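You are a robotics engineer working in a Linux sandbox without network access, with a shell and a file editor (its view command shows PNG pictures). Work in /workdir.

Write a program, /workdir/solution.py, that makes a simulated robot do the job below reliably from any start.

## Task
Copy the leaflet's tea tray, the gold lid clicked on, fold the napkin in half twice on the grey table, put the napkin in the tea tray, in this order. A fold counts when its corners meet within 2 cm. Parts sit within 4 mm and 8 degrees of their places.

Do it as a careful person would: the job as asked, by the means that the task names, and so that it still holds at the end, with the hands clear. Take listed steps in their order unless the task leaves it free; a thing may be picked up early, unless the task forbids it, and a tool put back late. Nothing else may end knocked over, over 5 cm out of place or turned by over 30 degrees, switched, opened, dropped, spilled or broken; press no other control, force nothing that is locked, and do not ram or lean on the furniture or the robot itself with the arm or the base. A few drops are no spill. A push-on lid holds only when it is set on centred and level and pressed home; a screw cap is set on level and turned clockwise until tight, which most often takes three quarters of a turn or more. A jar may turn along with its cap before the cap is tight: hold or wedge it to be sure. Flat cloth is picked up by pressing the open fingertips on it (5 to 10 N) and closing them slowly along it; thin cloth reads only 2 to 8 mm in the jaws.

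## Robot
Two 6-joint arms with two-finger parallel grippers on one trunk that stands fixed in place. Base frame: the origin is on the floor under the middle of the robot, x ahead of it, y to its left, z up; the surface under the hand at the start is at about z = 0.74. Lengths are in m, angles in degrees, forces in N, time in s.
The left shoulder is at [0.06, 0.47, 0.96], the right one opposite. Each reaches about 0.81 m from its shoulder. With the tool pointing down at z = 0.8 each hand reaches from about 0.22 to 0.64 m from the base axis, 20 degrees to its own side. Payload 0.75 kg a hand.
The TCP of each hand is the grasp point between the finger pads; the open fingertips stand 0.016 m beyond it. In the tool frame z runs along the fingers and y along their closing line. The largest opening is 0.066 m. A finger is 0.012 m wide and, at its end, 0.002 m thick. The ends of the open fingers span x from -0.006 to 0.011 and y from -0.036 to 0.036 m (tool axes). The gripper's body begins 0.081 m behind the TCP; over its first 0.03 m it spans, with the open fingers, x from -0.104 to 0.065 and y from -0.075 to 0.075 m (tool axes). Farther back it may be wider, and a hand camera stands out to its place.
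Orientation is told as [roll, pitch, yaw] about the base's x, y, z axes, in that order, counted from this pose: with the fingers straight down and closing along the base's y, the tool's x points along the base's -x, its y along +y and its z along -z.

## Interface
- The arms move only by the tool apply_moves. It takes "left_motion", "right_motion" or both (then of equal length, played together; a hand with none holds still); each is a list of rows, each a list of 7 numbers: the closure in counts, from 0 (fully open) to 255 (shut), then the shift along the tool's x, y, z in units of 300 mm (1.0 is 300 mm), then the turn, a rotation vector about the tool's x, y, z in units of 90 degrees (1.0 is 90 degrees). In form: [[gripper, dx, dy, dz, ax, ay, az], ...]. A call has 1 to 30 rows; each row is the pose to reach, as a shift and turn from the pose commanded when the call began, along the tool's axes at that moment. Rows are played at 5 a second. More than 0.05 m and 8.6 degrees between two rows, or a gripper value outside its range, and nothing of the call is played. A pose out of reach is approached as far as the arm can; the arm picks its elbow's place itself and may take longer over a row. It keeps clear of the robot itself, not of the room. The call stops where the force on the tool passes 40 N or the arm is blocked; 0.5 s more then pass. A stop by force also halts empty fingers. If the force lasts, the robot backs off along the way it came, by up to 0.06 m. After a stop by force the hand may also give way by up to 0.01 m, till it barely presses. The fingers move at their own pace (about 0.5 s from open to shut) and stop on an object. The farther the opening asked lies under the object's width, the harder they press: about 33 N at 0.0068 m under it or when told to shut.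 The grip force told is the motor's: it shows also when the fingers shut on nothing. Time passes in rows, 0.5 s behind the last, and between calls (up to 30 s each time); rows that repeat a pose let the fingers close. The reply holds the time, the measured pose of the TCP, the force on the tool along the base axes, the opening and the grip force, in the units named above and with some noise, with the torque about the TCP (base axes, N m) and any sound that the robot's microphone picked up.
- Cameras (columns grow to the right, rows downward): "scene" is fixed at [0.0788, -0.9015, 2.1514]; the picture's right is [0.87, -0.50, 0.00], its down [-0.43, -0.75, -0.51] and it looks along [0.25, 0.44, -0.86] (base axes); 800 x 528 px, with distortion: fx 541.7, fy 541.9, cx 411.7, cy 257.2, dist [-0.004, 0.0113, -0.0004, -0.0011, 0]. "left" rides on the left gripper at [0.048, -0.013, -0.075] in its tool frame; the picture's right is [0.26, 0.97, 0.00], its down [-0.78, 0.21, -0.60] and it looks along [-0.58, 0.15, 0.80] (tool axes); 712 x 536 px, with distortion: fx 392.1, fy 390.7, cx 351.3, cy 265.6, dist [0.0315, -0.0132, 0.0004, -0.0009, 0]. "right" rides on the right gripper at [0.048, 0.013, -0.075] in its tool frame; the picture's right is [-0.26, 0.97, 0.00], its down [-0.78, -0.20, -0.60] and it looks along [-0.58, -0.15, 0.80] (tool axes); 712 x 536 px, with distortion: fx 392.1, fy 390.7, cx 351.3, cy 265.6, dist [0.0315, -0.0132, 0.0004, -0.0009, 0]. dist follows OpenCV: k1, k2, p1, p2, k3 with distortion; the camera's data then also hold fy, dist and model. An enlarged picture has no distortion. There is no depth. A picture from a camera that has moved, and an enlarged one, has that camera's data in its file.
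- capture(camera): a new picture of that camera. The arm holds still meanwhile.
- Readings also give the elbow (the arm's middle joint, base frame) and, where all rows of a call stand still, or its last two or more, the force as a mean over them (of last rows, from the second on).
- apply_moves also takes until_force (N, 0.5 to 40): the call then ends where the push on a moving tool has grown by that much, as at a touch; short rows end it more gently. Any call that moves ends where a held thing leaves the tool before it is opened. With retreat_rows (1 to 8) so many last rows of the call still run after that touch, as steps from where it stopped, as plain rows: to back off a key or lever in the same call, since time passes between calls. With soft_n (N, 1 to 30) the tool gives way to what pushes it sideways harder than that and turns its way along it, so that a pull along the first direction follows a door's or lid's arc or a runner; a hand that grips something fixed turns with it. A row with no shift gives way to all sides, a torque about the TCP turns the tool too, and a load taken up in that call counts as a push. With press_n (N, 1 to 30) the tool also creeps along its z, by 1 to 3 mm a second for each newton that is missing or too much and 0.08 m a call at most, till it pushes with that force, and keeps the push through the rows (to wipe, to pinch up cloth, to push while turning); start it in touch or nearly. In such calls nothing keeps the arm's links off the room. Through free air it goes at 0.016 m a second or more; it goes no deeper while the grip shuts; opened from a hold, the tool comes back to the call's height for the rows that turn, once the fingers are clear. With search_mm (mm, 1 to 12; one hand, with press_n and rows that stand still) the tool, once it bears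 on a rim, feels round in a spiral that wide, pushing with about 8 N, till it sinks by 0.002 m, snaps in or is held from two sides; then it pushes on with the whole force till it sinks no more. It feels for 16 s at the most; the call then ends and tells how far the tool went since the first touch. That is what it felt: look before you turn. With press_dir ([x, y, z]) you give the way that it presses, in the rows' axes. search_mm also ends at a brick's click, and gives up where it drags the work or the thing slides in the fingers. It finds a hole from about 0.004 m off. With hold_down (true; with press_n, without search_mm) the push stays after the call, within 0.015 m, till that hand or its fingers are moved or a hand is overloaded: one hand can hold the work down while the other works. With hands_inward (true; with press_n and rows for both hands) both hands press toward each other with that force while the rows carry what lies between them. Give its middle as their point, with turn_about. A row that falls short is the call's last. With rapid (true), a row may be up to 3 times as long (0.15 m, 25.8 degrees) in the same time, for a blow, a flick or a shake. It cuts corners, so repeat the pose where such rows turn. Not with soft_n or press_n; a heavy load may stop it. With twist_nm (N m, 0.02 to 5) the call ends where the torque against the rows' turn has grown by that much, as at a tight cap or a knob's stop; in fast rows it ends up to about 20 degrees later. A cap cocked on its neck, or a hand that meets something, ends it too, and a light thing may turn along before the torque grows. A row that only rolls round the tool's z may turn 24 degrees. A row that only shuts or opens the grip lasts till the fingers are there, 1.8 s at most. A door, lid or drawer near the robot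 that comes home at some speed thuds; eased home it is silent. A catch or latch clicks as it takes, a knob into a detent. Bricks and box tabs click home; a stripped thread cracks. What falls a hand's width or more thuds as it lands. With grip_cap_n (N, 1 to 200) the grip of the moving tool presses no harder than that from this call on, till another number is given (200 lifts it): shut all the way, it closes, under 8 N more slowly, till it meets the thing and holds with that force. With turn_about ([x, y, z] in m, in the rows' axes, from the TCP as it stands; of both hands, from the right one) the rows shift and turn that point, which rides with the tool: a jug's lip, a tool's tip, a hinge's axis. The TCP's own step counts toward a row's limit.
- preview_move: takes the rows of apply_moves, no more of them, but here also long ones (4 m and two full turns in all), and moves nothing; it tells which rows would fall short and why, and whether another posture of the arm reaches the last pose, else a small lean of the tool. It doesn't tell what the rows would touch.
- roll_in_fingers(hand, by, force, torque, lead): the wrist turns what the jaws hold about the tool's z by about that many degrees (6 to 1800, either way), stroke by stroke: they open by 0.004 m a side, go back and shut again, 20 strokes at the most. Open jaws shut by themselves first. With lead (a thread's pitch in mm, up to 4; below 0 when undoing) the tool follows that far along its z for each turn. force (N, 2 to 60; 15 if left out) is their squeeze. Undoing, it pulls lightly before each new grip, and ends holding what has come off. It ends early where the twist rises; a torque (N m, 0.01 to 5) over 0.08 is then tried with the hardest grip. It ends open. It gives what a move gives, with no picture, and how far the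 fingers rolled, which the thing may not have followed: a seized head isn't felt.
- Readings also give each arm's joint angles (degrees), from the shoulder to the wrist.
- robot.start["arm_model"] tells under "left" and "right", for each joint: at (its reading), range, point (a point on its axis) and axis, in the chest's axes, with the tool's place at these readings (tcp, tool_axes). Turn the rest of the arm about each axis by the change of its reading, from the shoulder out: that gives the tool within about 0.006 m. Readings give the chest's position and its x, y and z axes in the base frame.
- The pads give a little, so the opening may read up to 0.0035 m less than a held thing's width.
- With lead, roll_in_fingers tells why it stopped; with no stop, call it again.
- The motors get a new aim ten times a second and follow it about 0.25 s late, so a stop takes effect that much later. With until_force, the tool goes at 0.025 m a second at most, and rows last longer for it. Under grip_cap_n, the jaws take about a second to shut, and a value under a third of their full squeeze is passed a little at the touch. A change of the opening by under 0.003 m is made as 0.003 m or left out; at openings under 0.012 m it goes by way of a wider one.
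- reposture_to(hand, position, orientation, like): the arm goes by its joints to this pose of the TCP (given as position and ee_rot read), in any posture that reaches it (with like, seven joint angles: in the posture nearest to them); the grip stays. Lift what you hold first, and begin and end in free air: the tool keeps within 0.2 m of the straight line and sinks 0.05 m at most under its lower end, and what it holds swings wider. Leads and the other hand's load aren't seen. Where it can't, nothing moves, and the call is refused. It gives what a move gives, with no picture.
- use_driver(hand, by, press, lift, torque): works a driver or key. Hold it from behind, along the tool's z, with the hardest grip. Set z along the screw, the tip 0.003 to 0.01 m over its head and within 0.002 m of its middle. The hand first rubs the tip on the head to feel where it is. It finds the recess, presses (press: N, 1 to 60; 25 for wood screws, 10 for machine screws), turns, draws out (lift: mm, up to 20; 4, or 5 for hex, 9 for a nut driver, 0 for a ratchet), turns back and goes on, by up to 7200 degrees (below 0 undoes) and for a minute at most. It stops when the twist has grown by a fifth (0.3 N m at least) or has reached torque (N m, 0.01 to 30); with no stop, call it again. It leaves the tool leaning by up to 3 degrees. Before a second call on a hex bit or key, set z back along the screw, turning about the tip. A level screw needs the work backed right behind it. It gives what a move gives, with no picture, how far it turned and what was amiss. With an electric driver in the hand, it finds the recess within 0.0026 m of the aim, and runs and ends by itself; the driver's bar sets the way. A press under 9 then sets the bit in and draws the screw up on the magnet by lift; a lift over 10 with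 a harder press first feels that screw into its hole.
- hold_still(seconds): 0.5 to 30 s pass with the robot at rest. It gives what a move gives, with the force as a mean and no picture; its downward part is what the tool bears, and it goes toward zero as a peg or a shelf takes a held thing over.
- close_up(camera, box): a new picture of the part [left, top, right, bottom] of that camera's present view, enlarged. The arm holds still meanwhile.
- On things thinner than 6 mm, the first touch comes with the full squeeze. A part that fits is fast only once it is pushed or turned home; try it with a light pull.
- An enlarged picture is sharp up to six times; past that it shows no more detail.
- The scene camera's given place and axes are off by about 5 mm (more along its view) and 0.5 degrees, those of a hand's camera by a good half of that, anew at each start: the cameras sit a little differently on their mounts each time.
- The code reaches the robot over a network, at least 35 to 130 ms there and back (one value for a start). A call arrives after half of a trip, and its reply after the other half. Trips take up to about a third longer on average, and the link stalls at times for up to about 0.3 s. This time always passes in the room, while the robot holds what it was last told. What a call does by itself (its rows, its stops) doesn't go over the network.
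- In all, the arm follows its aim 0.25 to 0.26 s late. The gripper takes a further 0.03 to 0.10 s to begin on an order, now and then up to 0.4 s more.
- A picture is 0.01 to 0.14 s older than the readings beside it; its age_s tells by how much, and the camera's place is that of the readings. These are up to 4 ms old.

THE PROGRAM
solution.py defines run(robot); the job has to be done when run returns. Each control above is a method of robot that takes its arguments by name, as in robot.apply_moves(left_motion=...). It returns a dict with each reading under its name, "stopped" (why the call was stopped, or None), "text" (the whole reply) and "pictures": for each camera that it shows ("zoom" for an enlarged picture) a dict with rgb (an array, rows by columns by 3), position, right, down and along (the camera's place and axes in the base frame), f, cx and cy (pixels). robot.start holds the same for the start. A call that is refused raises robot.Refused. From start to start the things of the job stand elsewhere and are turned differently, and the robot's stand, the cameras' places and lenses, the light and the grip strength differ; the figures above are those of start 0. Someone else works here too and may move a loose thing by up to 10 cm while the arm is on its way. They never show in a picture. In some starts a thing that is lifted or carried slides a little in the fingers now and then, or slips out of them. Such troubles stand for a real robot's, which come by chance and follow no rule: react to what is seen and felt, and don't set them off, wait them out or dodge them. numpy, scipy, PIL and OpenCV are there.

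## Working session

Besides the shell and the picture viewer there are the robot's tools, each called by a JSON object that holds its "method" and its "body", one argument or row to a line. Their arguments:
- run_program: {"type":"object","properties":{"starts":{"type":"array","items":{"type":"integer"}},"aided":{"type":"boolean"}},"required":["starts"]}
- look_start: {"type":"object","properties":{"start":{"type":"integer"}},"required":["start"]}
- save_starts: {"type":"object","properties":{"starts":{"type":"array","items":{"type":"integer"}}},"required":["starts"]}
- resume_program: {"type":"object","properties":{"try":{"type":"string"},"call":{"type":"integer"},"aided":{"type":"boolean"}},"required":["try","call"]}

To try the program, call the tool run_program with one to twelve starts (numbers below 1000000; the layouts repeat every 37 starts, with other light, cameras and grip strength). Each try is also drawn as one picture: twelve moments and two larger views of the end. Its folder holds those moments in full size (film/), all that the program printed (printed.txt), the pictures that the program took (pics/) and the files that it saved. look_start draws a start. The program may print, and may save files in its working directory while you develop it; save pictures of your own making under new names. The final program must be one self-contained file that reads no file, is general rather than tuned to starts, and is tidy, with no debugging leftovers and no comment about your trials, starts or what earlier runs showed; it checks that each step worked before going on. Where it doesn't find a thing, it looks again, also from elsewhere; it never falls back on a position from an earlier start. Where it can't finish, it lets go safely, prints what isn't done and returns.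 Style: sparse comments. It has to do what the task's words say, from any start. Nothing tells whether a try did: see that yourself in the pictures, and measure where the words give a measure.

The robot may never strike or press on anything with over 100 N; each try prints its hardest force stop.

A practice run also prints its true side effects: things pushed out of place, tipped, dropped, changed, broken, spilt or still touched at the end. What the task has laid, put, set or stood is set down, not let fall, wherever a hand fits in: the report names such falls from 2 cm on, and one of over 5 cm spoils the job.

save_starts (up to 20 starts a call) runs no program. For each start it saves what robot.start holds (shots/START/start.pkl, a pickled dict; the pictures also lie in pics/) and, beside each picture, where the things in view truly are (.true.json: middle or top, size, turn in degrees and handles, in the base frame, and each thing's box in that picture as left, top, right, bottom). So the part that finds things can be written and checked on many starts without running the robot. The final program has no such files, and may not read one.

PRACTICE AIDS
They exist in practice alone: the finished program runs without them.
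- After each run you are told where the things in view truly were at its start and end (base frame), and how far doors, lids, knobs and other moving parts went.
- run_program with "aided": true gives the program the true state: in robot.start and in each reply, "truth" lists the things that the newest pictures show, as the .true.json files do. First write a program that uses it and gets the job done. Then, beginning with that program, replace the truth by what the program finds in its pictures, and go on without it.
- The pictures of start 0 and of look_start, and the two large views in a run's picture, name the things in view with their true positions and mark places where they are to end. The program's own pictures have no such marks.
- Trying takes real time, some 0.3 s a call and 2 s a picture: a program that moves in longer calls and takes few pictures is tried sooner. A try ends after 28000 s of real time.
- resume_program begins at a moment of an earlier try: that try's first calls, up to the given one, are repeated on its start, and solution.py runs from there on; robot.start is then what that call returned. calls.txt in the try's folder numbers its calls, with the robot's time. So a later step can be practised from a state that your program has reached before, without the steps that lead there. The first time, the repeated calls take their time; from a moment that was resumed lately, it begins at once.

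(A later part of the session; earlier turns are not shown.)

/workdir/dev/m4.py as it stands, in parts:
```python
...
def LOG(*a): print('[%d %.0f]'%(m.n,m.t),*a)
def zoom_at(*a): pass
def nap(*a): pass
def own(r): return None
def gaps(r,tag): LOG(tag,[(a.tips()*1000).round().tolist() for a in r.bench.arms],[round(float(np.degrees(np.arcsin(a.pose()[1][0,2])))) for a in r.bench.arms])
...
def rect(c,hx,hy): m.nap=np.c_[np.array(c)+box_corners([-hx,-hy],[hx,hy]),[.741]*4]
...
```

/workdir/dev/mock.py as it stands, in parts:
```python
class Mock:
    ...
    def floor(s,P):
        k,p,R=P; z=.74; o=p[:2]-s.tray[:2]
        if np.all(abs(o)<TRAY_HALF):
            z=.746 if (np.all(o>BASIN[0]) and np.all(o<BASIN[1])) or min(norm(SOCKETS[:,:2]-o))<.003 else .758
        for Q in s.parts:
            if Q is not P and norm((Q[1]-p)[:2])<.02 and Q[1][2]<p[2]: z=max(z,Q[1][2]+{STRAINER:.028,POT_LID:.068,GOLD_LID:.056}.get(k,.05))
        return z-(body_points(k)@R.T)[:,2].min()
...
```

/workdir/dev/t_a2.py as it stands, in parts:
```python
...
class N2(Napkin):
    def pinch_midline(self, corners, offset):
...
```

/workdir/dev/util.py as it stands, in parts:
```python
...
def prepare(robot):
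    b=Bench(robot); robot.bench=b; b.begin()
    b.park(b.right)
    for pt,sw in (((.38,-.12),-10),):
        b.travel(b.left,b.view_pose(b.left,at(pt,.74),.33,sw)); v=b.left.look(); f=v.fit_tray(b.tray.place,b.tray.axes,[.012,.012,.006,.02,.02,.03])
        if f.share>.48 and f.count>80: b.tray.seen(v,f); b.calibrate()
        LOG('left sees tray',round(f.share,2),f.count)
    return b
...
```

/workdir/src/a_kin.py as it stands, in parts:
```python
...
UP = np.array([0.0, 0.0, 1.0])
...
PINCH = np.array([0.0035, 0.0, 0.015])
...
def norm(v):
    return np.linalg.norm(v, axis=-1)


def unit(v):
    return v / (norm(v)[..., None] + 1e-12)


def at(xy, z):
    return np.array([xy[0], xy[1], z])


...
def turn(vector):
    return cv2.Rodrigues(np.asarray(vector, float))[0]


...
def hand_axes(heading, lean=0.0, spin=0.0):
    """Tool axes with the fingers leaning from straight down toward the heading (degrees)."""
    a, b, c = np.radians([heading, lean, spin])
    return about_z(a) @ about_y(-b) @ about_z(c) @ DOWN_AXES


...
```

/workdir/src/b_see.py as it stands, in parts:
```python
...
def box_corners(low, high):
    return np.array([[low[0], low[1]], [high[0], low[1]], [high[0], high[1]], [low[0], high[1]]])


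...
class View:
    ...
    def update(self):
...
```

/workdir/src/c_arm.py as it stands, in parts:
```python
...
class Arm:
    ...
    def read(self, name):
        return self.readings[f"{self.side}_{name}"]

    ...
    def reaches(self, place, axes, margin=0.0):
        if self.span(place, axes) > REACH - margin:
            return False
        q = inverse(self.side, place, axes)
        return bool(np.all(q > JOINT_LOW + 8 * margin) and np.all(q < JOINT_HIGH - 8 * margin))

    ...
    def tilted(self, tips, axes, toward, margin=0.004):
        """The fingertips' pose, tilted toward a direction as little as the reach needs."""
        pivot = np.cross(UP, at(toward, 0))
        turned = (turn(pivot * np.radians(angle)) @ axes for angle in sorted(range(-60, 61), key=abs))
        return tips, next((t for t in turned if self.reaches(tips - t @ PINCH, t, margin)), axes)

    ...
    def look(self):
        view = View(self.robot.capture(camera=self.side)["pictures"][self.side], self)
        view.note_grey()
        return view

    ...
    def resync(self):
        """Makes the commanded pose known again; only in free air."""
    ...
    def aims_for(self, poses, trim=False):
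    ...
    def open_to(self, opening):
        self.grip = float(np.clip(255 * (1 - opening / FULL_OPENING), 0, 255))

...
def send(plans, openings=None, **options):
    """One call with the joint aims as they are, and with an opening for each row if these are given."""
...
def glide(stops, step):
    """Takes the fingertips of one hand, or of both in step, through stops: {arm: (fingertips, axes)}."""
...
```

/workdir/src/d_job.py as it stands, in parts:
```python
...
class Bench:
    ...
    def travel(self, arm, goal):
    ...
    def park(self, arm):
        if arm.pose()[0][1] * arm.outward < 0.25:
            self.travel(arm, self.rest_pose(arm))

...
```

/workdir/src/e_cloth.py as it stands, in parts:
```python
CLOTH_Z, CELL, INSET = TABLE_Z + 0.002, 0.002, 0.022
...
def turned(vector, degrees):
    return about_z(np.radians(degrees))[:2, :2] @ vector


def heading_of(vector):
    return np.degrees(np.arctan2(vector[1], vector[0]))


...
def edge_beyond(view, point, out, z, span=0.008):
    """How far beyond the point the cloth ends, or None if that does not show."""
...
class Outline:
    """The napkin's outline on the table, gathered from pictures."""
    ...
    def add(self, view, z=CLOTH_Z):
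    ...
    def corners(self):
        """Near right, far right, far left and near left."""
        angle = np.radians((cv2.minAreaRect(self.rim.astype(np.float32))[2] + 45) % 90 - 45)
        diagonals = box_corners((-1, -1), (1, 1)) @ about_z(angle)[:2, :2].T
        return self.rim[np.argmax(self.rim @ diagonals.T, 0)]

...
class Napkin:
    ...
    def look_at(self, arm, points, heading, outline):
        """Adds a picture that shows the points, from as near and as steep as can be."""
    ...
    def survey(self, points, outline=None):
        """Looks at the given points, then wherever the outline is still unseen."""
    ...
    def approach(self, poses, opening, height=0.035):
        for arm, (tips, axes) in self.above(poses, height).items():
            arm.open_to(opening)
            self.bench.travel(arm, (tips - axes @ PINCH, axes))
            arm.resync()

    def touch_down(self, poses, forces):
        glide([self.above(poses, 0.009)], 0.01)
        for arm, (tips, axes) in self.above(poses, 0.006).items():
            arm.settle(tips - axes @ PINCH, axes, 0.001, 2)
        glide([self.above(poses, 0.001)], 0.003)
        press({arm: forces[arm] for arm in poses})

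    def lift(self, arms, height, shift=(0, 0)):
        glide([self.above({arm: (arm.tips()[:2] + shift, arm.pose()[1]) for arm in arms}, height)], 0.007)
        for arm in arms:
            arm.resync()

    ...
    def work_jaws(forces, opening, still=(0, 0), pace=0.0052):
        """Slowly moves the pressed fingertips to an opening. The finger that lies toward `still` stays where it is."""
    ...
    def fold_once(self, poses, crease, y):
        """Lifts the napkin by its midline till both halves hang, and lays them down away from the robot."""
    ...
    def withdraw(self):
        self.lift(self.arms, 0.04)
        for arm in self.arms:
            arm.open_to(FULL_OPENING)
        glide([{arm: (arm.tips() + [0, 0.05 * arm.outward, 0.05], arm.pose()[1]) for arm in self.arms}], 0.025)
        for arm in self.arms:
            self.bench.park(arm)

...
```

```bash
cd /workdir; sed -n 1,60p src/b_see.py; cat dev/mock.py dev/m4.py; cat dev/t_b2.py | head -60
```

```text
class Kind:
    """A round part. In mm: its profile (radius, height), its rings (radius, height, dip toward the eye) and the height
    of the fingertips on it. Then the limits of its top's looks, as View.looks gives them."""

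    def __init__(self, name, profile, rings, grasp, looks):
        self.name, self.looks = name, np.array(looks)
        self.radii, self.heights = np.array(profile).T / 1000
        self.rings = np.array(rings) / 1000
        self.height, self.radius = self.heights[-1], self.radii.max()
        self.grasp = grasp / 1000
        self.width = 2 * self.radius_at(self.grasp + np.arange(0, 0.012, 0.001)).max()

    def radius_at(self, heights):
        return np.interp(heights, self.heights, self.radii)

    def depth(self, place, axis, points):
        """How deep points lie in the part; below 0 outside it."""
        offsets = points - place
        z = offsets @ axis
        r = np.sqrt(np.maximum((offsets ** 2).sum(-1) - z ** 2, 0))
        return np.minimum(self.radius_at(z) - r, np.minimum(z, self.height - z))

    def hides(self, place, axis, points, eye, margin):
        rays = unit(eye - points)
        nearest = ((place + axis * self.height / 2 - points) * rays).sum(-1)
        steps = np.clip(nearest[:, None] + np.linspace(-0.045, 0.045, 46), 0.001, norm(eye - points)[:, None])
        return self.depth(place, axis, points[:, None] + steps[..., None] * rays[:, None]).max(1) > -margin

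    def edges(self, place, axes, eye):
        axis = axes[:, 2]
        height = (eye - place) @ axis
        out = eye - place - height * axis
        u = unit(out)
        v = np.cross(axis, u)
        a = np.linspace(0, 2 * np.pi, 48, endpoint=False)[:, None]
        points = [r * (np.cos(a) * u + np.sin(a) * v) + (z - sag * np.cos(a)) * axis for r, z, sag in self.rings]
        tangents = [np.cos(a) * v - np.sin(a) * u] * len(points)
        z = np.arange(0.003, self.height - 0.003, 0.0002)
        r, slope = self.radius_at(z), (self.radius_at(z + 0.002) - self.radius_at(z - 0.002)) / 0.004
        cosine = np.clip((r + slope * (height - z)) / (norm(out) + 1e-9), -1, 1)
        run = np.cumsum(np.hypot(r * np.gradient(np.arccos(cosine)), 0.0002 * norm(unit(eye - place) @ axes[:, :2]))) // 0.003
        keep = (np.diff(run, prepend=0) > 0) & (abs(cosine) < 1) & (abs(slope) < 0.42)
        z, r, slope, cosine = (x[keep, None] for x in (z, r, slope, cosine))
        for side in (1, -1):
            outward = cosine * u + side * np.sqrt(1 - cosine ** 2) * v
            points.append(r * outward + z * axis)
            tangents.append(axis + slope * outward)
        points, tangents = place + np.vstack(points), np.vstack(tangents)
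        seen = ~self.hides(place, axis, points, eye, -0.0007)
        return points[seen], tangents[seen]


CUP = Kind("cup", [(20, 0), (21, 1), (21.5, 12), (23.3, 20), (26.6, 31), (27, 40), (26.9, 53), (26, 54)],
           [(27, 53.5, 0), (23.8, 53.6, 0.1), (21.1, 0.7, -0.4)],
           34, [(-0.35, 0), (-0.35, -0.06), (-1.3, 0.1), (-2.2, -0.5)])
POT = Kind("honey pot", [(20, 0), (20.9, 1), (21.2, 12), (22.7, 18), (25.8, 32), (25.1, 45), (19.5, 63), (20.7, 74), (20.3, 75)],
           [(20.9, 74.3, 0.1), (17.8, 74.7, 0.6), (20.5, 0.7, -0.4)],
           31, [(0.01, 0.15), (-0.17, -0.01), (-1.2, 0.45), (-2.2, -0.5)])
class Mock:
    class Refused(Exception): pass
    COL={CUP:((165,205,180),(70,88,78)),POT:((225,225,220),(75,72,68)),CADDY:((170,50,45),(62,51,38)),GOLD_LID:((150,120,45),(180,145,62)),POT_LID:((225,225,222),(232,232,230)),STRAINER:((172,168,170),(120,118,121))}
    def __init__(s,n,hook=None):
        d=pickle.load(open(f'/workdir/shots/{n}/start.pkl','rb')); s.rng=np.random.default_rng(n); s.t=0; s.hook=hook; s.n=0
        s.start=d; s.arm={h:Arm(s,d,h) for h in('left','right')}; s.q={h:a.joints() for h,a in s.arm.items()}; s.cmd={h:forward(h,q+joint_slack(q)[0]) for h,q in s.q.items()}
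        s.bias={h:s.rng.normal(size=6)*np.radians([.3,.3,.3,1.5,1.5,1.5]) for h in s.q}; s.op={h:.066 for h in s.q}; s.held={h:None for h in s.q}; s.parts=[]
        for t in true_things(n):
            if t['name'] in NAMES: s.parts.append([NAMES[t['name']],at(t['centre'],.74),np.eye(3)])
            if t['name']=='napkin': s.nap=np.array(t['corners'])
            if t['name']=='grey table': s.table=np.array(t['top']); s.tray=at(s.table[:2]+[-.145,-.345],.74)
        if len(s.parts)<7: s.parts.append([next(k for k in PARTS if sum(p[0] is k for p in s.parts)<PARTS.count(k)),np.array([.55,.42,.74]),np.eye(3)])
        s.truth=[dict(name='napkin',corners=s.nap.tolist())]
        s.start=dict(s.reply(),pictures={h:s.pic(h) for h in s.q},truth=s.truth)
    def tool(s,h): return forward(h,s.q[h]+s.bias[h])
    def reply(s,stopped=None):
        r=dict(stopped=stopped,text='',time=s.t)
        for h,q in s.q.items():
            p,R=forward(h,q); r.update({h+'_position':p.round(4).tolist(),h+'_ee_rot':Rotation.from_matrix(R@DOWN_AXES).as_euler('xyz',degrees=True).round(1).tolist(),h+'_opening':s.op[h],h+'_finger_force':0,h+'_wrist_force':[0,0,0],h+'_joint angles':[0]*7})
        return r
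    def floor(s,P):
        k,p,R=P; z=.74; o=p[:2]-s.tray[:2]
        if np.all(abs(o)<TRAY_HALF):
            z=.746 if (np.all(o>BASIN[0]) and np.all(o<BASIN[1])) or min(norm(SOCKETS[:,:2]-o))<.003 else .758
        for Q in s.parts:
            if Q is not P and norm((Q[1]-p)[:2])<.02 and Q[1][2]<p[2]: z=max(z,Q[1][2]+{STRAINER:.028,POT_LID:.068,GOLD_LID:.056}.get(k,.05))
        return z-(body_points(k)@R.T)[:,2].min()
    def go(s,h,pose):
        if s.arm[h].span(*pose)>.6065: print('MOCK out of reach',h,s.n)
        a=inverse(h,*pose); sag,band=joint_slack(s.q[h]); s.q[h]=np.clip(s.q[h],a-sag-band,a-sag+band); s.cmd[h]=pose
        if s.held[h]:
            P,loc=s.held[h]; P[1:]=compose(s.tool(h),loc); dz=s.floor(P)-P[1][2]
            if dz>0: p,R=forward(h,s.q[h]); s.q[h]=inverse(h,p+dz*UP,R); P[1:]=compose(s.tool(h),loc)
        t=s.tool(h); pts=t[0]+hand_points(s.op[h])@t[1].T
        if pts[:,2].min()<.741:
            p,R=forward(h,s.q[h]); s.q[h]=inverse(h,p+(.741-pts[:,2].min())*UP,R); t=s.tool(h); pts=t[0]+hand_points(s.op[h])@t[1].T
            if hand_points(s.op[h])[np.argmin(pts[:,2]),2]<.014: print('MOCK table hit',h,s.n)
        for P in s.parts:
            if not(s.held[h] and s.held[h][0] is P) and P[0].depth(P[1],P[2][:,2],pts).max()>.0015: print('MOCK hit',P[0].name,h,s.n)
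    def drop(s,h):
        P=s.held[h][0]; s.held[h]=None; P[2]=axes_about(P[2][:,2]*(abs(P[2][2,2])>.9)*[0,0,1]+P[2][:,2]*[1,1,0]*(abs(P[2][2,2])<=.9)) if 0 else P[2]; P[1][2]=s.floor(P)
    def grip(s,h,g):
        want=.066*(1-g/255); t=s.tool(h)
        if s.held[h]:
            if want>s.op[h]+.002: s.drop(h); s.op[h]=want
            return
        for w in np.arange(s.op[h],want,-.0005):
            pts=t[0]+np.array([(.003,w/2*sg,z) for sg in(1,-1) for z in np.arange(0,.0151,.001)])@t[1].T
            for P in s.parts:
                if P[0].depth(P[1],P[2][:,2],pts).max()>0:
                    loc=relative(t,(P[1],P[2])); c=relative(t,(P[1]+P[2][:,2]*P[0].height/2,P[2]))[0][1]; loc[0][1]-=c; s.held[h]=(P,loc); s.op[h]=w-2*abs(c); return
        s.op[h]=want
    def apply_moves(s,**kw):
        s.n+=1; stop=None
        for h in s.q:
            rows=kw.get(h+'_motion')
            if rows is None: continue
            assert 1<=len(rows)<=30; base=s.cmd[h]; last=base
            for r in rows:
                assert len(r)==7 and all(type(x) in(float,int) for x in r),r
                pose=compose(base,(np.array(r[1:4])*.3,turn(np.array(r[4:])*np.pi/2))); d=relative(last,pose); last=pose
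                if norm(d[0])>.05*(3 if kw.get('rapid') else 1) or norm(turn_vector(d[1]))>np.radians(8.6)*(3 if kw.get('rapid') else 1): raise s.Refused('row too far')
                s.go(h,pose); s.grip(h,r[0])
                stop=s.hook and s.hook(s,h)
                if stop: break
            s.t+=len(rows)*.2+.6
        return s.reply(stop)
    def reposture_to(s,hand,position,orientation,like):
        s.go(hand,(np.array(position),Rotation.from_euler('xyz',orientation,degrees=True).as_matrix()@DOWN_AXES)); s.t+=1; return s.reply()
    def hold_still(s,seconds): s.t+=seconds; return s.reply()
    def pic(s,h):
        t=s.tool(h); eye,A=compose(t,s.arm[h].camera); im=np.zeros((536,712,3),np.uint8); im[:]=(190,170,160)
        def poly(P,c):
            L=(np.array(P)-eye)@A; out=[]
            for a,b in zip(L,np.roll(L,-1,0)):
                if a[2]>.01: out.append(a)
                if (a[2]>.01)!=(b[2]>.01): out.append(a+(b-a)*(.01-a[2])/(b[2]-a[2]))
            if len(out)>2: L=np.array(out); cv2.fillPoly(im,[np.round((L[:,:2]/L[:,2:]*392+[351,265])*16).astype(np.int32)],tuple(map(float,c)),cv2.LINE_AA,4)
        box=lambda c,lo,hi,z:np.c_[box_corners(lo,hi)+c[:2],[z]*4]
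        a=np.linspace(0,2*np.pi,40,endpoint=False); C=np.c_[np.cos(a),np.sin(a),0*a]
        poly(box(s.table,(-.34,-.59),(.34,.59),.74),(145,150,150)); poly(s.nap,(225,130,60))
        for z in np.arange(.74,.7581,.003): poly(box(s.tray,-TRAY_HALF,TRAY_HALF,z),(235,200,120))
        poly(box(s.tray,*BASIN,.758),(190,150,80))
        for x,y,r in SOCKETS: poly(s.tray+[x,y,.018]+r*C,(170,130,70))
        L=[]
        for k,p,R in s.parts:
            for z in np.r_[np.arange(0,k.height,.001),k.height]:
                if p[2]+z<.758 and abs(p[1]-s.tray[1])<.15 and p[0]>s.tray[0]+.07: continue
                c=np.array(s.COL[k][0])*(1 if z>k.height-.0015 or k is POT_LID else .85)
                if k is CADDY and z>.056: c=(170,170,160)
                L.append((-abs((eye-p)@R[:,2]-z)-10*(eye[2]-p[2]),p+(C*k.radius_at(z)+z*UP)@R.T,c))
            if (eye-p)@R[:,2]>k.height and k is not POT_LID: L.append((-abs((eye-p)@R[:,2]-k.height)+1e-4-10*(eye[2]-p[2]),p+(C*(k.rings[1][0] if k is not GOLD_LID else .025)+k.height*UP)@R.T,s.COL[k][1]))
        for _,P,c in sorted(L,key=lambda l:l[0]): poly(P,c)
        F=np.array([[-1.23,-.1,15],[8.55,-.1,15],[8.55,2.27,15],[15.73,17.03,-20],[21,29,-40],[5,45,-60],[-28.2,7.4,-60]])/1000
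        for sg in(1,-1): poly(t[0]+((F+[0,s.op[h]/2,0])*[1,sg,1])@t[1].T,(45,45,45))
        return dict(rgb=np.clip(cv2.GaussianBlur(im,(0,0),.7)+s.rng.normal(size=im.shape)*1.5,0,255).astype(np.uint8),f=392.,cx=351.,cy=265.)
    def capture(s,camera):
        s.n+=1; p=s.pic(camera); cv2.imwrite('/tmp/mock/%03d.jpg'%s.n,p['rgb'][:,:,::-1]); return dict(stopped=None,text='',pictures={camera:p})
exec(open('/workdir/dev/lab.py').read()); exec(open('/workdir/dev/mock.py').read()); exec(open('/workdir/dev/util.py').read())
for f in ('c_arm','d_job','e_cloth'): exec(compile(open(f'/workdir/src/{f}.py').read(),f,'exec'))
exec(compile(open('/workdir/dev/%s.py'%sys.argv[2]).read(),sys.argv[2],'exec'))
m=Mock(int(sys.argv[1])); t0=time.time()
def LOG(*a): print('[%d %.0f]'%(m.n,m.t),*a)
def zoom_at(*a): pass
def nap(*a): pass
def own(r): return None
def gaps(r,tag): LOG(tag,[(a.tips()*1000).round().tolist() for a in r.bench.arms],[round(float(np.degrees(np.arcsin(a.pose()[1][0,2])))) for a in r.bench.arms])
_grip=m.grip
def grip(h,g): _grip(h,g); m.op[h]=max(m.op[h],.002)
m.grip=grip
def rect(c,hx,hy): m.nap=np.c_[np.array(c)+box_corners([-hx,-hy],[hx,hy]),[.741]*4]
def wrap(name,after):
    f=getattr(Napkin,name)
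    def g(s,*a,**k): r=f(s,*a,**k); after(*a); return r
    setattr(Napkin,name,g)
wrap('spin',lambda c,d,g,a,*k:rect(g,.1715 if k[0]>.08 else .086,.086))
_pe=Napkin.pinch_end
def pe(s,*a):
    global orange
    o=orange; orange=lambda v,c:-np.ones(c.shape[:-1]) if c.shape[:2]==(5,5) else o(v,c)
    try: return _pe(s,*a)
    finally: orange=o
Napkin.pinch_end=pe
_di=Arm.drawn_in
def di(s,p,ax):
    q=_di(s,p,ax)
    if norm(q[0]-p)>.002: print('DRAWN IN',s.side,m.n,(p*1000).round(),round(norm(q[0]-p)*1000))
    return q
Arm.drawn_in=di
main(m)
print('real',time.time()-t0,'sim',m.t,'calls',m.n)
SC={12: (-0.3769, 1.0848), 49: (0.3934, -0.9767), 86: (-0.6427, 0.8131), 123: (0.0127, -1.225), 160: (-0.4568, 0.7088), 197: (0.0865, -1.0333), 234: (0.0844, -0.0973), 271: (0.0328, 0.0136), 308: (0.1175, -0.895), 345: (0.2874, -0.9891)}
V={}
class N3(Napkin):
    def rush(self, pose, way, step=0.04):
        run = np.r_[0, np.cumsum(norm(np.diff(way, axis=0)))]
        marks = np.r_[np.linspace(0, run[-1] - 0.012, 1 + int(np.ceil((run[-1] - 0.012) / step)))[1:], run[-1] - 0.003, run[-1]]
        stops = [pose(np.interp(s, run, way[:, 0]), np.interp(s, run, way[:, 1])) for s in marks]
        send({arm: arm.aims_for([arm.drawn_in(tips - axes @ PINCH, axes) for tips, axes in (stop[arm] for stop in stops)]) for arm in self.arms}, rapid=True)

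    def low_corner(self, arm, expected, middle):
        outline = Outline(self.bench.tray); outline.add(arm.look())
        return outline.corner_near(expected, middle)

    def fold_back(self, corners):
        along = unit(corners[1] + corners[2] - corners[0] - corners[3])
        self.pinch_end(corners, along)
        taken = V['e'] + V['op']; length = 0.347 - taken
        width = norm(self.left.tips() - self.right.tips())
        self.lift(self.arms, 0.004); send({arm: [arm.aim] * 3 for arm in self.arms})
        LOG('  unloaded', [a.read('opening') for a in self.arms], 'width', round(width * 1000))
        centre, across, slack = (self.left.tips() + self.right.tips())[:2] / 2, turned(along, 90), V['slack']
        def hold(centre, along, height, slack=slack):
            return {arm: arm.tilted(at(centre + arm.outward * (width - slack) / 2 * turned(along, 90), self.floor[arm] + height), hand_axes(heading_of(along) - 90 * arm.outward, 26), along) for arm in self.arms}
        glide([hold(centre, along, 0.02), hold(centre, along, 0.06)], 0.007)
        self.left.look(); REL(self.left)
        y, x0 = 0.012, 0.265
        def pose(ahead, height): return hold(np.array([x0 + ahead, y]), X, height)
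        glide([hold(centre, along, 0.18), pose(0, length + 0.015)], 0.014)
        self.left.look(); self.right.look(); GAPS('2 hang'); REL(self.left); NAP()
        glide([pose(0, length + 0.01)], 0.01)
        self.rush(pose, np.array([(0, length + 0.01), (0.085, length - 0.004), (0.125, length - 0.033), (0.17, length - 0.083), (0.245, length - 0.175)]))
        self.left.look(); GAPS('2 crest'); NAP()
        glide([pose(0.17, length - 0.2)], 0.015)
        self.left.look(); self.right.look()
        glide([pose(0.07 + taken + 0.015, 0.055)], 0.012)
        middle = np.array([x0 + 0.14, y])
        low = {arm: np.array([x0 + 0.055, y + arm.outward * (width / 2 + 0.019)]) for arm in self.arms}
        for arm in self.arms:
            seen = self.low_corner(arm, low[arm], middle)
            LOG('  low', arm.side, None if seen is None else ((seen - low[arm]) * 1000).round().tolist())
            low[arm] = low[arm] if seen is None else seen
        NAP()
        across = unit(low[self.left] - low[self.right] + 0.172 * Y); along = turned(across, -90)
        goal = low[self.left] - (INSET + width / 2) * across + taken * along
        glide([hold(goal + 0.003 * along, along, 0.028, 0), hold(goal, along, 0.008, 0)], 0.007)
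        self.left.look(); GAPS('2 laid'); REL(self.left)
        if V['press']:
            glide([hold(goal, along, 0.003, 0)], 0.003)
            forces = dict.fromkeys(self.arms, 3); press(forces)
            self.work_jaws(forces, V['op'] + 0.006, along)
        else:
            self.work_jaws(dict.fromkeys(self.arms, 0), V['op'] + 0.006, along, 0.008)
        self.left.look(); GAPS('2 opened')
        self.withdraw()
        return low[self.left] + 0.088 * along - 0.086 * across, along

    def twirl(self, middle, along, goal):
        arm, start = self.right, heading_of(along) + 90
        def pose(share, height):
            point = middle + share * (goal - middle)
```

```bash
cd /workdir; sed -n 60,380p src/b_see.py
```

```text
           31, [(0.01, 0.15), (-0.17, -0.01), (-1.2, 0.45), (-2.2, -0.5)])
CADDY = Kind("caddy", [(25, 0), (25, 56), (23.3, 56.1), (23.3, 66), (22.5, 67)],
             [(23, 66, -0.6), (20.4, 67.2, 0.3), (24.9, 56, 0.3), (24.9, 0.4, -0.4)],
             38, [(0.15, 0.4), (-0.45, -0.18), (-1.7, -0.6), (-2.2, 0)])
GOLD_LID = Kind("gold lid", [(26, 0), (25.9, 15), (25, 16)],
                [(25, 15.8, 0), (25.8, 0.2, 0.2)],
                7.5, [(-0.05, 0.4), (-1.2, -0.2), (-0.6, 0.9), (-0.5, 0.2)])
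POT_LID = Kind("pot lid", [(14, 0), (14, 6.9), (22.5, 7), (22.5, 9.5), (7.1, 12.5), (7.5, 19), (7.9, 26), (5, 29)],
               [(22.8, 8.4, 0.5)],
               16, [(-0.1, 0.12), (-0.1, 0.09), (0.14, 0.9), (-0.55, 0.15)])
STRAINER = Kind("strainer", [(16.5, 0), (22.5, 25.9), (28.5, 26), (28.5, 29)],
                [(28.4, 28.9, 0), (21.6, 29, 0), (16, 0.3, -0.3)],
                21, [(-0.04, 0.12), (-0.045, 0.09), (-0.85, 0.2), (-1.15, 0.05)])
PARTS = [CUP, CUP, STRAINER, POT, CADDY, POT_LID, GOLD_LID]

TABLE_Z, TRAY_HEIGHT, SOCKET_DEPTH = 0.74, 0.018, 0.012
TRAY_TINT = np.array([0.7, 0.6, -0.5])
TRAY_HALF = np.array([0.16, 0.15])
BASIN = np.array([[-0.153, -0.143], [0.066, 0.143]])
SOCKETS = np.array([[0.113, 0.105, 0.0225], [0.113, 0.035, 0.0225], [0.113, -0.035, 0.0225], [0.113, -0.105, 0.026]])


def box_corners(low, high):
    return np.array([[low[0], low[1]], [high[0], low[1]], [high[0], high[1]], [low[0], high[1]]])


def tray_edges(place, axes, eye):
    """The tray's outline, basin and sockets, each running with the bright wood on its left."""
    eye = axes.T @ (eye - place)
    points, tangents = [], []
    for corners, outer in ((box_corners(-TRAY_HALF, TRAY_HALF), True), (box_corners(*BASIN)[::-1], False)):
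        for a, b in zip(corners, np.roll(corners, -1, 0)):
            side_shows = outer and cross(b - a, eye[:2] - a) < 0
            line = a + np.linspace(0.02, 0.98, 56)[:, None] * (b - a)
            points.append(np.c_[line, np.full(56, 0 if side_shows else TRAY_HEIGHT)])
            tangents.append(np.tile(at(unit(b - a), 0), (56, 1)))
    a = np.linspace(0, 2 * np.pi, 40, endpoint=False)
    for x, y, r in SOCKETS:
        points.append(np.c_[x + r * np.cos(a), y + r * np.sin(a), 0 * a + TRAY_HEIGHT])
        tangents.append(np.c_[np.sin(a), -np.cos(a), 0 * a])
    return place + np.vstack(points) @ axes.T, np.vstack(tangents) @ axes.T


def finger_edges(opening):
    """The fingers' outline in the tool frame, running with the finger on its right."""
    tip_back, tip_front = np.array([-1.23, -0.1, 15]), np.array([8.55, -0.1, 15])
    lines = [(tip_back, tip_front, 8, 0.15, 0.85), ([8.55, 2.27, 15], [15.73, 17.03, -20], 20, 0.04, 0.75),
             ([-17.39, 4.37, -30], tip_back, 24, 0, 0.96)]
    points, tangents = [], []
    for side in (1, -1):
        for a, b, count, begin, end in lines:
            a, b = ((np.array(p) / 1000 + [0, opening / 2, 0]) * [1, side, 1] for p in (a, b))
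            points.append(a + np.linspace(begin, end, count)[:, None] * (b - a))
            tangents.append(np.tile(unit(b - a) * side, (count, 1)))
    return np.vstack(points), np.vstack(tangents)


class Fit:
    """Where a model's edges lie in a picture, and what share of them was found there."""

    def __init__(self, place, axes, share=0.0, count=0, in_view=0.0):
        self.place, self.axes, self.share, self.count, self.in_view = place, axes, share, count, in_view
        self.axis = axes[:, 2]


class View:
    """A picture of a hand's camera, without its distortion, placed by the arm's calibration."""

    FINGER = np.array([[-1.2, -0.1, 15], [8.6, -0.1, 15], [8.6, 2.3, 15], [14.5, 14.5, -14], [21, 29, -40], [5, 45, -60],
                       [-28.2, 7.4, -60]]) / 1000

    def __init__(self, picture, arm):
        self.arm, self.joints, self.opening = arm, arm.joints(), arm.read("opening")
        self.f, self.centre = picture["f"], np.array([picture["cx"], picture["cy"]])
        lens = np.array([[self.f, 0, picture["cx"]], [0, self.f, picture["cy"]], [0, 0, 1]])
        given = lens * [[1, 1, 1], [1, picture.get("fy", self.f) / self.f, 1], [1, 1, 1]]
        size = picture["rgb"].shape[1::-1]
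        maps = cv2.initUndistortRectifyMap(given, np.array(picture.get("dist", [0] * 5), float), None, lens, size, cv2.CV_32FC1)
        rgb = cv2.remap(picture["rgb"], *maps, cv2.INTER_CUBIC, borderMode=cv2.BORDER_REPLICATE)
        self.rgb = cv2.GaussianBlur(rgb.astype(np.float32), (0, 0), 0.8)
        self.update()

    def update(self):
        self.tool = forward(self.arm.side, self.joints + self.arm.bias)
        self.eye, self.axes = compose(self.tool, self.arm.camera)
        hidden = np.zeros(self.rgb.shape[:2], np.uint8)
        for side in (1, -1):
            corners = (self.FINGER + [0, self.opening / 2, 0]) * [1, side, 1]
            cv2.fillPoly(hidden, [np.round(self.project(self.tool[0] + corners @ self.tool[1].T)).astype(np.int32)], 1)
        self.clear = cv2.dilate(hidden, np.ones((9, 9), np.uint8)) == 0
        self.clear[:3] = self.clear[-3:] = self.clear[:, :3] = self.clear[:, -3:] = False

    def project(self, points):
        local = (points - self.eye) @ self.axes
        return np.clip(local[..., :2] / np.maximum(local[..., 2:], 0.003) * self.f + self.centre, -9000, 9000)

    def sample(self, pixels):
        flat = pixels.reshape(len(pixels), -1, 2).astype(np.float32)
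        return cv2.remap(self.rgb, flat, None, cv2.INTER_LINEAR, borderMode=cv2.BORDER_REPLICATE).reshape(*pixels.shape[:-1], 3)

    def shows(self, pixels):
        spots = np.clip(np.round(pixels).astype(int), 0, np.array(self.clear.shape[::-1]) - 1)
        return self.clear[spots[..., 1], spots[..., 0]]

    def unhidden(self, points, things, margin=0.002):
        seen = self.shows(self.project(points))
        for thing in things:
            if seen.any():
                seen[seen] = ~thing.kind.hides(thing.place, thing.axis, points[seen], self.eye, margin)
        return seen

    def steps_across(self, pixels, normals, reach, tint):
        """Edge strength (0 to 1) at half-pixel steps along the normals, and each peak's exact offset."""
        offsets = np.arange(-2 * reach - 3, 2 * reach + 4) / 2
        spots = pixels[:, None] + offsets[:, None] * normals[:, None]
        along = normals[:, None, ::-1] * [1, -1]
        before, after = self.sample(spots - 1.5 * along), self.sample(spots + 1.5 * along)
        colours = (before + after + self.sample(spots)) / 3
        change = colours[:, 4:] - colours[:, :-4]
        size = norm(change) if tint is None else np.maximum(change @ tint, 0)
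        left, middle, right = size[:, :-2], size[:, 1:-1], size[:, 2:]
        peak = (middle >= left) & (middle > right) & self.shows(spots[:, 3:-3])
        contrast = np.maximum(middle - 0.8 * norm(after - before)[:, 3:-3], 0) / (colours[:, 3:-3].mean(2) + 60)
        exact = offsets[3:-3] + 0.25 * (left - right) / np.minimum(left - 2 * middle + right, -1e-6)
        return peak * contrast ** 2 / (contrast ** 2 + 0.045 ** 2), exact

    def fit(self, edges, place, axes, spread, things=(), tint=None, pivot=0.0):
        """Lays a model's edges on the picture's: a random search within the spread (3 shifts, 3 turns), then least squares."""
        spread, change = np.array(spread, float), np.zeros(6)
        middle = place + pivot * axes[:, 2]
        draws = np.random.default_rng(0).normal(size=(2500, 6)) * spread
        draws[0] = 0
        for scale in (1, 0.5, 0.25, 0.1, 0, 0, 0, 0):
            rotation = turn(change[3:])
            fit = Fit(middle + change[:3] + rotation @ (place - middle), rotation @ axes)
            points, tangents = edges(fit.place, fit.axes, self.eye)
            seen = self.unhidden(points, things)
            if seen.sum() < 12:
                return fit
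            points, tangents = points[seen], tangents[seen]
            pixels = self.project(points)
            normals = unit(self.project(points + 1e-4 * tangents) - pixels)[:, ::-1] * [1, -1]
            moves = [*np.eye(3), *(np.cross(e, points - middle - change[:3]) for e in np.eye(3))]
            slopes = np.array([((self.project(points + 1e-5 * m) - pixels) * normals).sum(1) for m in moves]).T / 1e-5
            if scale:
                shifts = (scale * draws @ slopes.T).astype(np.float32)
                reach = int(min(2.5 * shifts.std(0).max(), 90)) + 3
                strength = self.steps_across(pixels, normals, reach, tint)[0]
                slack = max(0.22 * shifts.std(), 0.7)
                soft = strength.copy()
                for k in range(1, int(4 * slack) + 1):
                    near = strength * np.exp(-(k / 2 / slack) ** 2 / 2)
                    soft[:, k:] = np.maximum(soft[:, k:], near[:, :-k])
                    soft[:, :-k] = np.maximum(soft[:, :-k], near[:, k:])
                soft[:, [0, -1]] = 0
                scores = soft[np.arange(len(points)), np.clip(np.round(2 * (shifts + reach)).astype(int), 0, 4 * reach)].mean(1)
                change += scale * draws[np.argmax(scores - 0.006 * (((change + scale * draws) / (spread + 1e-9)) ** 2).sum(1))]
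            else:
                strength, exact = self.steps_across(pixels, normals, 3, tint)
                best = np.arange(len(points)), np.argmax(strength * np.exp(-(np.arange(-6, 7) / 5) ** 2), 1)
                strength, misses = strength[best], np.clip(exact[best], -4, 4)
                weights = 0.5 * strength / (1 + (misses / 0.8) ** 2)
                prior = np.diag(1 / (spread + 1e-6) ** 2)
                change += np.linalg.solve(slopes.T * weights @ slopes + prior, slopes.T @ (weights * misses) - prior @ change)
        fit.share, fit.count, fit.in_view = np.mean(strength * np.exp(-(misses / 1.5) ** 2)), len(points), seen.mean()
        return fit

    def fit_part(self, kind, place, axis, spread, things=()):
        return self.fit(kind.edges, place, axes_about(axis), spread, things, pivot=kind.rings[0][1])

    def fit_tray(self, place, axes, spread, things=()):
        return self.fit(tray_edges, place, axes, spread, things, TRAY_TINT)

    def fit_camera(self):
        """The camera's pose in the tool frame, from where the open fingers lie in the picture."""
        points, tangents = finger_edges(self.opening)
        self.clear[3:-3, 3:-3] = True
        fit = self.fit(lambda place, axes, eye: (place + points @ axes.T, tangents @ axes.T), *self.tool,
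                       [0.003] * 3 + [0.004] * 3, tint=np.full(3, 0.6), pivot=-0.075)
        return relative((fit.place, fit.axes), (self.eye, self.axes)), fit.share

    def from_above(self, z, low, high, cell):
        """The picture laid on a level plane: the plane's points, their colours and which of them show."""
        x, y = np.meshgrid(np.arange(low[0], high[0], cell), np.arange(low[1], high[1], cell))
        points = np.dstack([x, y, np.full_like(x, z)])
        pixels = self.project(points)
        return points, self.sample(pixels), self.shows(pixels)

    def likely_places(self, outlines, z, low, high, cell, blur, count):
        """Where on a level plane the picture's edges best follow one of the outlines (points and tangents about 0)."""
        border = max(abs(points).max() for points, _ in outlines) + cell
        points, colours, shown = self.from_above(z, np.subtract(low, border), np.add(high, border), cell)
        gy, gx = np.gradient(np.log(colours + 40), axis=(0, 1))
        energy = (gx ** 2 + gy ** 2).sum(2) + 0.025 ** 2
        fields = [cv2.GaussianBlur(f / energy * shown, (0, 0), blur / cell) for f in ((gy ** 2 - gx ** 2).sum(2), -2 * (gx * gy).sum(2))]
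        half, scores = int(border / cell) + 1, []
        for outline, tangents in outlines:
            columns, rows = (np.round(outline[:, :2] / cell).astype(int) + half).T
            angles, score = 2 * np.arctan2(tangents[:, 1], tangents[:, 0]), 0
            for field, weights in zip(fields, (np.cos(angles), np.sin(angles))):
                kernel = np.zeros((2 * half + 1, 2 * half + 1), np.float32)
                np.add.at(kernel, (rows, columns), weights / len(outline))
                score = score + cv2.filter2D(field.astype(np.float32), -1, kernel, borderType=cv2.BORDER_CONSTANT)
            scores.append(score * np.all((points[..., :2] >= low) & (points[..., :2] <= high), 2))
        best = np.max(scores, 0)
        peaks = np.argwhere((best > 0.08) & (best >= cv2.dilate(best, np.ones((13, 13), np.uint8))))
        peaks = sorted(map(tuple, peaks), key=lambda peak: -best[peak])[:count]
        return [(points[peak], np.argmax([score[peak] for score in scores])) for peak in peaks]

    def likely_parts(self, kind, low, high, count):
        a = np.linspace(0, 2 * np.pi, 120, endpoint=False)
        radius, height, _ = kind.rings[0]
        rings = [(np.c_[np.cos(a), np.sin(a)] * radius * scale, np.c_[-np.sin(a), np.cos(a)]) for scale in (0.88, 0.94, 1, 1.06)]
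        return [p - height * UP for p, _ in self.likely_places(rings, TABLE_Z + height, low, high, 0.0015, 0.001, count)]

    def note_grey(self):
        """Keeps the table's colour, as this camera shows it."""
        _, colours, shown = self.from_above(TABLE_Z, (0.31, -0.42), (0.66, 0.52), 0.004)
        colours = colours[shown & (np.ptp(colours, axis=2) < 0.3 * colours.max(2)) & (colours.min(2) > 60)]
        if len(colours) > 900:
            self.arm.greys.append(np.median(colours, 0))
            self.arm.grey = np.median(self.arm.greys, 0)

    def colours_on(self, fit, radii, height):
        a, r = (g.ravel()[:, None] for g in np.meshgrid(np.linspace(0, 6.1, 30), radii))
        pixels = self.project(fit.place + r * (np.cos(a) * fit.axes[:, 0] + np.sin(a) * fit.axes[:, 1]) + height * fit.axis)
        pixels = pixels[self.shows(pixels)]
        return self.sample(pixels) if len(pixels) else np.zeros((1, 3))

    def looks(self, kind, fit):
        """The top's log red/green, blue/green and brightness against the table, and its darkest tenth against its rim."""
        radius, height, _ = kind.rings[0]
        top, rim = self.colours_on(fit, radius * np.linspace(0.15, 0.7, 5), height), self.colours_on(fit, [radius - 0.0014], height)
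        red, green, blue = np.log((np.median(top, 0) + 5) / (self.arm.grey + 5))
        return np.array([red - green, blue - green, green, np.log((np.percentile(top.mean(1), 10) + 5) / (np.median(rim.mean(1)) + 5))])

    def resembles(self, kind, fit):
        looks = self.looks(kind, fit)
        return bool(np.all((looks > kind.looks[:, 0]) & (looks < kind.looks[:, 1])))

    def find_parts(self, kinds, low, high, doubt, things=()):
        """The upright parts within an area, best first; doubt is how far the camera's tilt may be off."""
        found = []
        for kind in kinds:
            for place in self.likely_parts(kind, low, high, 3 + int(9 * norm(np.subtract(high, low)))):
                if self.resembles_roughly(kind, place):
                    depth = 0.003 + 0.7 * doubt * norm(place - self.eye)
                    fit = self.fit_part(kind, place, UP, [0.004, 0.004, depth, doubt, doubt, 0], things)
                    fit.kind, fit.score = kind, fit.share + 0.0008 * fit.count - 0.02 * ((fit.place[2] - TABLE_Z) / depth) ** 2
                    if fit.share > 0.48 and fit.score > 0.55 and fit.in_view > 0.55 and self.resembles(kind, fit):
                        found.append(fit)
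        kept = []
        for fit in sorted(found, key=lambda fit: -fit.score):
            top = fit.place + fit.kind.rings[0][1] * fit.axis
            if all(norm(np.cross(unit(top - self.eye), other.place + other.kind.rings[0][1] * other.axis - self.eye)) > 0.025 for other in kept):
                kept.append(fit)
        return kept

    def resembles_roughly(self, kind, place):
        looks = self.looks(kind, Fit(place, np.eye(3)))[:2]
        return np.all((looks > kind.looks[:2, 0] - 0.1) & (looks < kind.looks[:2, 1] + 0.1))

    def find_tray(self, doubt):
        yaws = np.radians(np.arange(-24, 25, 6))
        outlines = [tray_edges(np.zeros(3), about_z(yaw), UP) for yaw in yaws]
        spread = [0.008, 0.008, 0.3 * doubt, doubt, doubt, 0.04]
        fits = [self.fit_tray(at(place, TABLE_Z), about_z(yaws[i]), spread)
                for place, i in self.likely_places(outlines, TABLE_Z + TRAY_HEIGHT, (0.3, -0.7), (0.7, 0), 0.003, 0.005, 5)]
        return max(fits, key=lambda fit: (fit.share - 0.4) * fit.count, default=None)


class Thing:
    """A part or the tray at one resting place, with every look that the hands have had at it there."""

    def __init__(self, kind, z=TABLE_Z):
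        self.kind, self.z, self.looks = kind, z, []
        self.mark = np.array([0, 0, kind.rings[0][1] if kind else TRAY_HEIGHT])
        self.place, self.axes, self.axis = np.zeros(3), np.eye(3), UP

    def seen(self, view, fit):
        self.looks.append((view.arm, view.joints, relative(view.tool, (fit.place + fit.axes @ self.mark, fit.axes))))
        self.place, self.axes, self.axis = fit.place, fit.axes, fit.axis

    def last_seen(self):
        """Its pose by the last look alone: right for that hand, near where it looked from."""
        arm, joints, local = self.looks[-1]
        place, axes = compose(forward(arm.side, joints + arm.bias), local)
        return place - (axes @ self.mark if self.kind is None else self.mark), axes


def calibrate(arms, things):
    """Finds the joints' offsets with which all looks at each thing agree and put it level at its known height."""
    things = [thing for thing in things if thing.looks]
    for sweep in range(4):
        size = 12 + 3 * len(things)
        normal, pull = np.diag([1 / BIAS_SPREAD ** 2] * 12 + [1e-3] * (size - 12)), np.zeros(size)
        pull[:12] = -np.concatenate([arm.bias for arm in arms]) / BIAS_SPREAD ** 2
        for k, thing in enumerate(things):
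            yaw = np.arctan2(thing.axes[1, 0], thing.axes[0, 0])
            for arm, joints, local in thing.looks:
                tool = forward(arm.side, joints + arm.bias)
                (place, axes), (eye, _) = compose(tool, local), compose(tool, arm.camera)
                points, pivots = joint_axes(arm.side, joints + arm.bias)
                slopes, first = np.zeros((6, size)), 6 * arms.index(arm)
                slopes[:, first:first + 6] = np.c_[np.cross(pivots, place - points), pivots].T
                slopes[[0, 1, 5], 12 + 3 * k + np.arange(3)] = -1
                miss = np.r_[place - at(thing.place, thing.z + thing.mark[2]), turn_vector(axes @ about_z(-yaw))]
                distance, ray = norm(place - eye), unit(place - eye)
                across = 0.001 + 0.005 * distance
                weights = np.zeros((6, 6))
                weights[:3, :3] = np.linalg.inv(across ** 2 * np.eye(3) + np.outer(ray, ray) * (0.05 * distance ** 2) ** 2 * bool(thing.kind))
                weights[3:, 3:] = np.eye(3) / 0.007 ** 2 * (thing.kind is None)
                weights /= 1 + (miss @ weights @ miss / 12 if sweep else 0)
                normal += slopes.T @ weights @ slopes
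                pull -= slopes.T @ weights @ miss
        change = np.linalg.solve(normal, pull)
        for i, arm in enumerate(arms):
            arm.bias = arm.bias + change[6 * i:6 * i + 6]
        for thing, (x, y, yaw) in zip(things, change[12:].reshape(-1, 3)):
            thing.place, thing.axis = at(thing.place[:2] + [x, y], thing.z), UP
            thing.axes = about_z(np.arctan2(thing.axes[1, 0], thing.axes[0, 0]) + yaw)
```

```bash
cd /workdir; cat > dev/t_c2.py <<'EOF'
SC={12: (-0.3769, 1.0848), 49: (0.3934, -0.9767), 86: (-0.6427, 0.8131), 123: (0.0127, -1.225), 160: (-0.4568, 0.7088), 197: (0.0865, -1.0333), 234: (0.0844, -0.0973), 271: (0.0328, 0.0136), 308: (0.1175, -0.895), 345: (0.2874, -0.9891)}
V={}
class N4(Napkin):
    def axes(self, across, lean, tilt=0.0):
        return turn(at(across, 0) * np.radians(tilt)) @ hand_axes(heading_of(across), lean)

    def shut_onto(self, arm, tip, axes, opening, rows=8):
        """Shuts the jaws while the lower fingertip stays where it is."""
        widths = np.r_[np.linspace(opening, 0.012, rows)[1:], 0, 0]
        shifts = np.r_[widths[1:], 0] / 2
        return send({arm: arm.aims_for([(tip + s * axes[:, 1] - axes @ PINCH, axes) for s in shifts])}, widths)

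    def fold_again(self, corners):
        L, R = self.left, self.right
        along = unit(corners[2] + corners[3] - corners[0] - corners[1]); across = turned(along, -90)
        off = corners[0] - TRUE(2, corners[0])[:2]; LOG('  off', (off * 1000).round())
        edge, opening = corners[1] - 0.016 * across, V['op']
        axes = next(a for a in (self.axes(across, lean) for lean in range(4, 40, 2)) if L.reaches(at(edge, CLOTH_Z) - a @ PINCH, a, 0.004))
        poses = {L: (edge + (0.003 + opening / 2) * along, axes)}
        self.approach(poses, opening, 0.03)
        shift = -(edge_beyond(L.look(), edge - 0.02 * across, -along, self.floor[L]) or 0.0) * along
        LOG('  edge', (shift * 1000).round(1))
        poses = {L: (poses[L][0] + shift, axes)}
        self.touch_down(poses, {L: 9})
        self.work_jaws({L: 9}, 0, along, 0.004)
        L.look(); GAPS('2 L pinched'); REL(L); LOG('  open', L.read('opening'))
        self.lift([L], 0.02)
        K = corners[0]
        def lpose(dx, dy, h):
            return {L: L.tilted(at(K + dx * across + dy * along, self.floor[L] + h), self.axes(across, 4, -25), -along)}
        glide([lpose(*V['lift'])], 0.01)
        ZOOM(at(K + 0.06 * across + 0.04 * along, 0.78), 0.1); GAPS('2 L lifted'); REL(L)
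        k = (TRUE(1, K) + TRUE(2, K)) / 2 + at(off, 0); C = L.tips() - 0.01 * at(along, 0)
        LOG('  K moved', ((k[:2] - K) * 1000).round(), 'C', ((C - k) * 1000).round())
        E = k + V['s'] * unit(C - k)
        axes, opening = self.axes(across, 18, V['tilt']), 0.05
        tip = at(E[:2] + V['deep'] * along, self.floor[R] + 0.002)
        def rpose(back, up): return {R: (tip + at(-back * along, up) + opening / 2 * axes[:, 1], axes)}
        tips, _ = rpose(0.04, 0.02)[R]
        R.open_to(opening); self.bench.travel(R, (tips + [0, -0.03, 0.03] - axes @ PINCH, axes)); R.resync()
        glide([rpose(0.04, 0.02)], 0.012); R.look(); GAPS('2 R before')
        glide([rpose(0.03, 0.003), rpose(0, 0)], 0.006); R.look(); GAPS('2 R under'); LOG('  R off', ((R.tips() - rpose(0, 0)[R][0]) * 1000).round(1), R.read('wrist_force'))
        self.shut_onto(R, tip + 0.004 * UP, axes, opening); R.look(); GAPS('2 R shut'); REL(R); LOG('  open', R.read('opening'))
        width = 0.171 - 0.016 - V['s'] - 0.004
        base = R.tips()[:2]
        def pose(point, height, tilt, lean=33, ahead=0.0):
            return {R: R.tilted(at(point, self.floor[R] + height), self.axes(across, lean, tilt), along),
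                    L: L.tilted(at(point + width * across + ahead * along, self.floor[L] + height), self.axes(across, 4, min(tilt - 25, 0)), -along)}
        glide([pose(base + 0.02 * along, 0.07, V['tilt'], 28)], 0.01); R.look(); GAPS('2 raised'); REL(R); REL(L)
        x = 0.335 + V['s']
        glide([pose(np.array([x, -0.05]), 0.14, 25), pose(np.array([x, -0.105]), 0.2, 15)], 0.014); R.look(); GAPS('2 drawn'); NAP()
        glide([pose(np.array([x, -0.03]), 0.15, 5), pose(np.array([x, 0.01]), 0.08, 0)], 0.014)
        far = {}
        for arm in self.arms:
            o = Outline(self.bench.tray); o.add(arm.look())
            ahead = o.rim[(o.rim - arm.tips()[:2]) @ along > 0.02]
            far[arm] = ahead[np.argmax(ahead @ turned(along, -45 * arm.outward))] if len(ahead) else np.array([x - V['s'] + 0.171 * (arm is L), 0.08])
        GAPS('2 mid'); LOG('  far', [(far[a] * 1000).round().tolist() for a in self.arms], 'true', ((TRUE(0, K)[:2] + off) * 1000).round())
        if norm(far[R] - TRUE(0, far[R])[:2] - off) > 0.015:
            far[R] = TRUE(0, far[R])[:2] + off; far[L] = far[R] + 0.171 * across
        across = unit(far[L] - far[R] + 0.17 * across); along = turned(across, 90)
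        goal = far[R] + V['s'] * across - 0.022 * along
        glide([pose(goal - 0.015 * along, 0.04, -5, ahead=-0.01), pose(goal, 0.012, -8, ahead=-0.01)], 0.01)
        R.look(); GAPS('2 laid'); REL(R); LOG('  tips', ((R.tips()[:2] - goal) * 1000).round(), [a.read('wrist_force') for a in self.arms])
        send({arm: [arm.aim] for arm in self.arms}, [0.03]); R.look(); GAPS('2 opened')
        glide([pose(goal + 0.02 * along, 0.02, -4, ahead=-0.01), pose(goal + 0.025 * along, 0.06, 0, ahead=-0.01)], 0.007)
        R.look(); GAPS('2 free')
        self.withdraw()
        return far[R] + 0.086 * (across - along)

def main(robot):
    global GAPS,TRUE,REL,NAP,ZOOM
    def GAPS(tag): gaps(robot,tag)
    def NAP(): nap(robot,'  ')
    def ZOOM(p,h): zoom_at(robot,p,h)
    def TRUE(i,default): return at(default,.741) if own(robot) is None else own(robot)[i]
    def REL(a):
        if own(robot) is not None: LOG('  rel',a.side,((own(robot)[1:3]-a.tips())*1000).round().astype(int).tolist(),'open',a.read('opening'))
    p=robot.start['pictures'].get('scene',{'position':[0,0]})['position'][:2]; k=min(range(10),key=lambda i:norm(np.subtract(p,list(SC.values())[i])))
    lifts=[(.14,.04,.06),(.125,.04,.085),(.105,.05,.11),(.125,.01,.085),(.11,.02,.125)]
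    V.update(lift=lifts[k%5],op=[.045,.038][k//5],s=[.04,.032][k//5],tilt=35,deep=.012); LOG('VARIANT',V)
    b=prepare(robot); N=N4(b); R,L=b.right,b.left
    c=N.survey([(.45,.1),(.45,-.1)]).corners(); LOG('corners',(c*1000).round().tolist())
    N.fold_once(N.pinch_midline(c),.48,.14); N.withdraw(); mid=np.array([.415,.14])
    if hasattr(robot,'nap') and isinstance(robot.nap,np.ndarray): rect(mid,.086,.1715)
    o=N.look_at(R,mid+box_corners((-.086,-.172),(.086,-.05)),60,Outline(b.tray)); b.park(R)
    N.look_at(L,mid+box_corners((-.086,-.05),(.086,.172)),-30,o); GAPS('FOLD 1'); NAP()
    c=o.corners(); LOG('corners',(c*1000).round().tolist(),len(o.unseen))
    mid=N.fold_again(c); ZOOM(at(mid,.75),.11); GAPS('FOLD 2'); NAP()
    N.look_at(R,mid+box_corners((-.1,-.1),(.1,.1)),60,Outline(b.tray))
EOF
python dev/m4.py 49 t_c2 2>&1 | tail -50
```

```text
[0 0] VARIANT {'lift': (0.105, 0.05, 0.11), 'op': 0.038, 's': 0.032, 'tilt': 35, 'deep': 0.012}
[13 21] left sees tray 0.84 446
[23 35] corners [[284.0, -74.0], [622.0, -82.0], [624.0, 260.0], [284.0, 268.0]]
[26 41]   corners left [[-2.0, 0.0], [0.0, -2.0]]
[28 45]   corners right [[-2.0, -2.0], [-2.0, 0.0]]
[36 64] PINCH 1 [(0.002, np.float64(0.7387)), (0.002, np.float64(0.7389))]
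[50 117] FOLD 1 [[399.0, 175.0, 1056.0], [417.0, -331.0, 935.0]] [-14, 0]
[50 117] corners [[328.0, -32.0], [498.0, -30.0], [500.0, 312.0], [330.0, 312.0]] 0
[50 117]   off [0. 0.]
Traceback (most recent call last):
  File "/workdir/dev/m4.py", line 32, in <module>
    main(m)
    ~~~~^^^
  File "t_c2", line 89, in main
  File "t_c2", line 18, in fold_again
    wrap('spin',lambda c,d,g,a,*k:rect(g,.1715 if k[0]>.08 else .086,.086))
                   ^^^^^^^^^^^^^^^^^^^^^^^^^^^^^^^^^^^^^^^^^^^^^^^^^^^^^^^^
StopIteration
```

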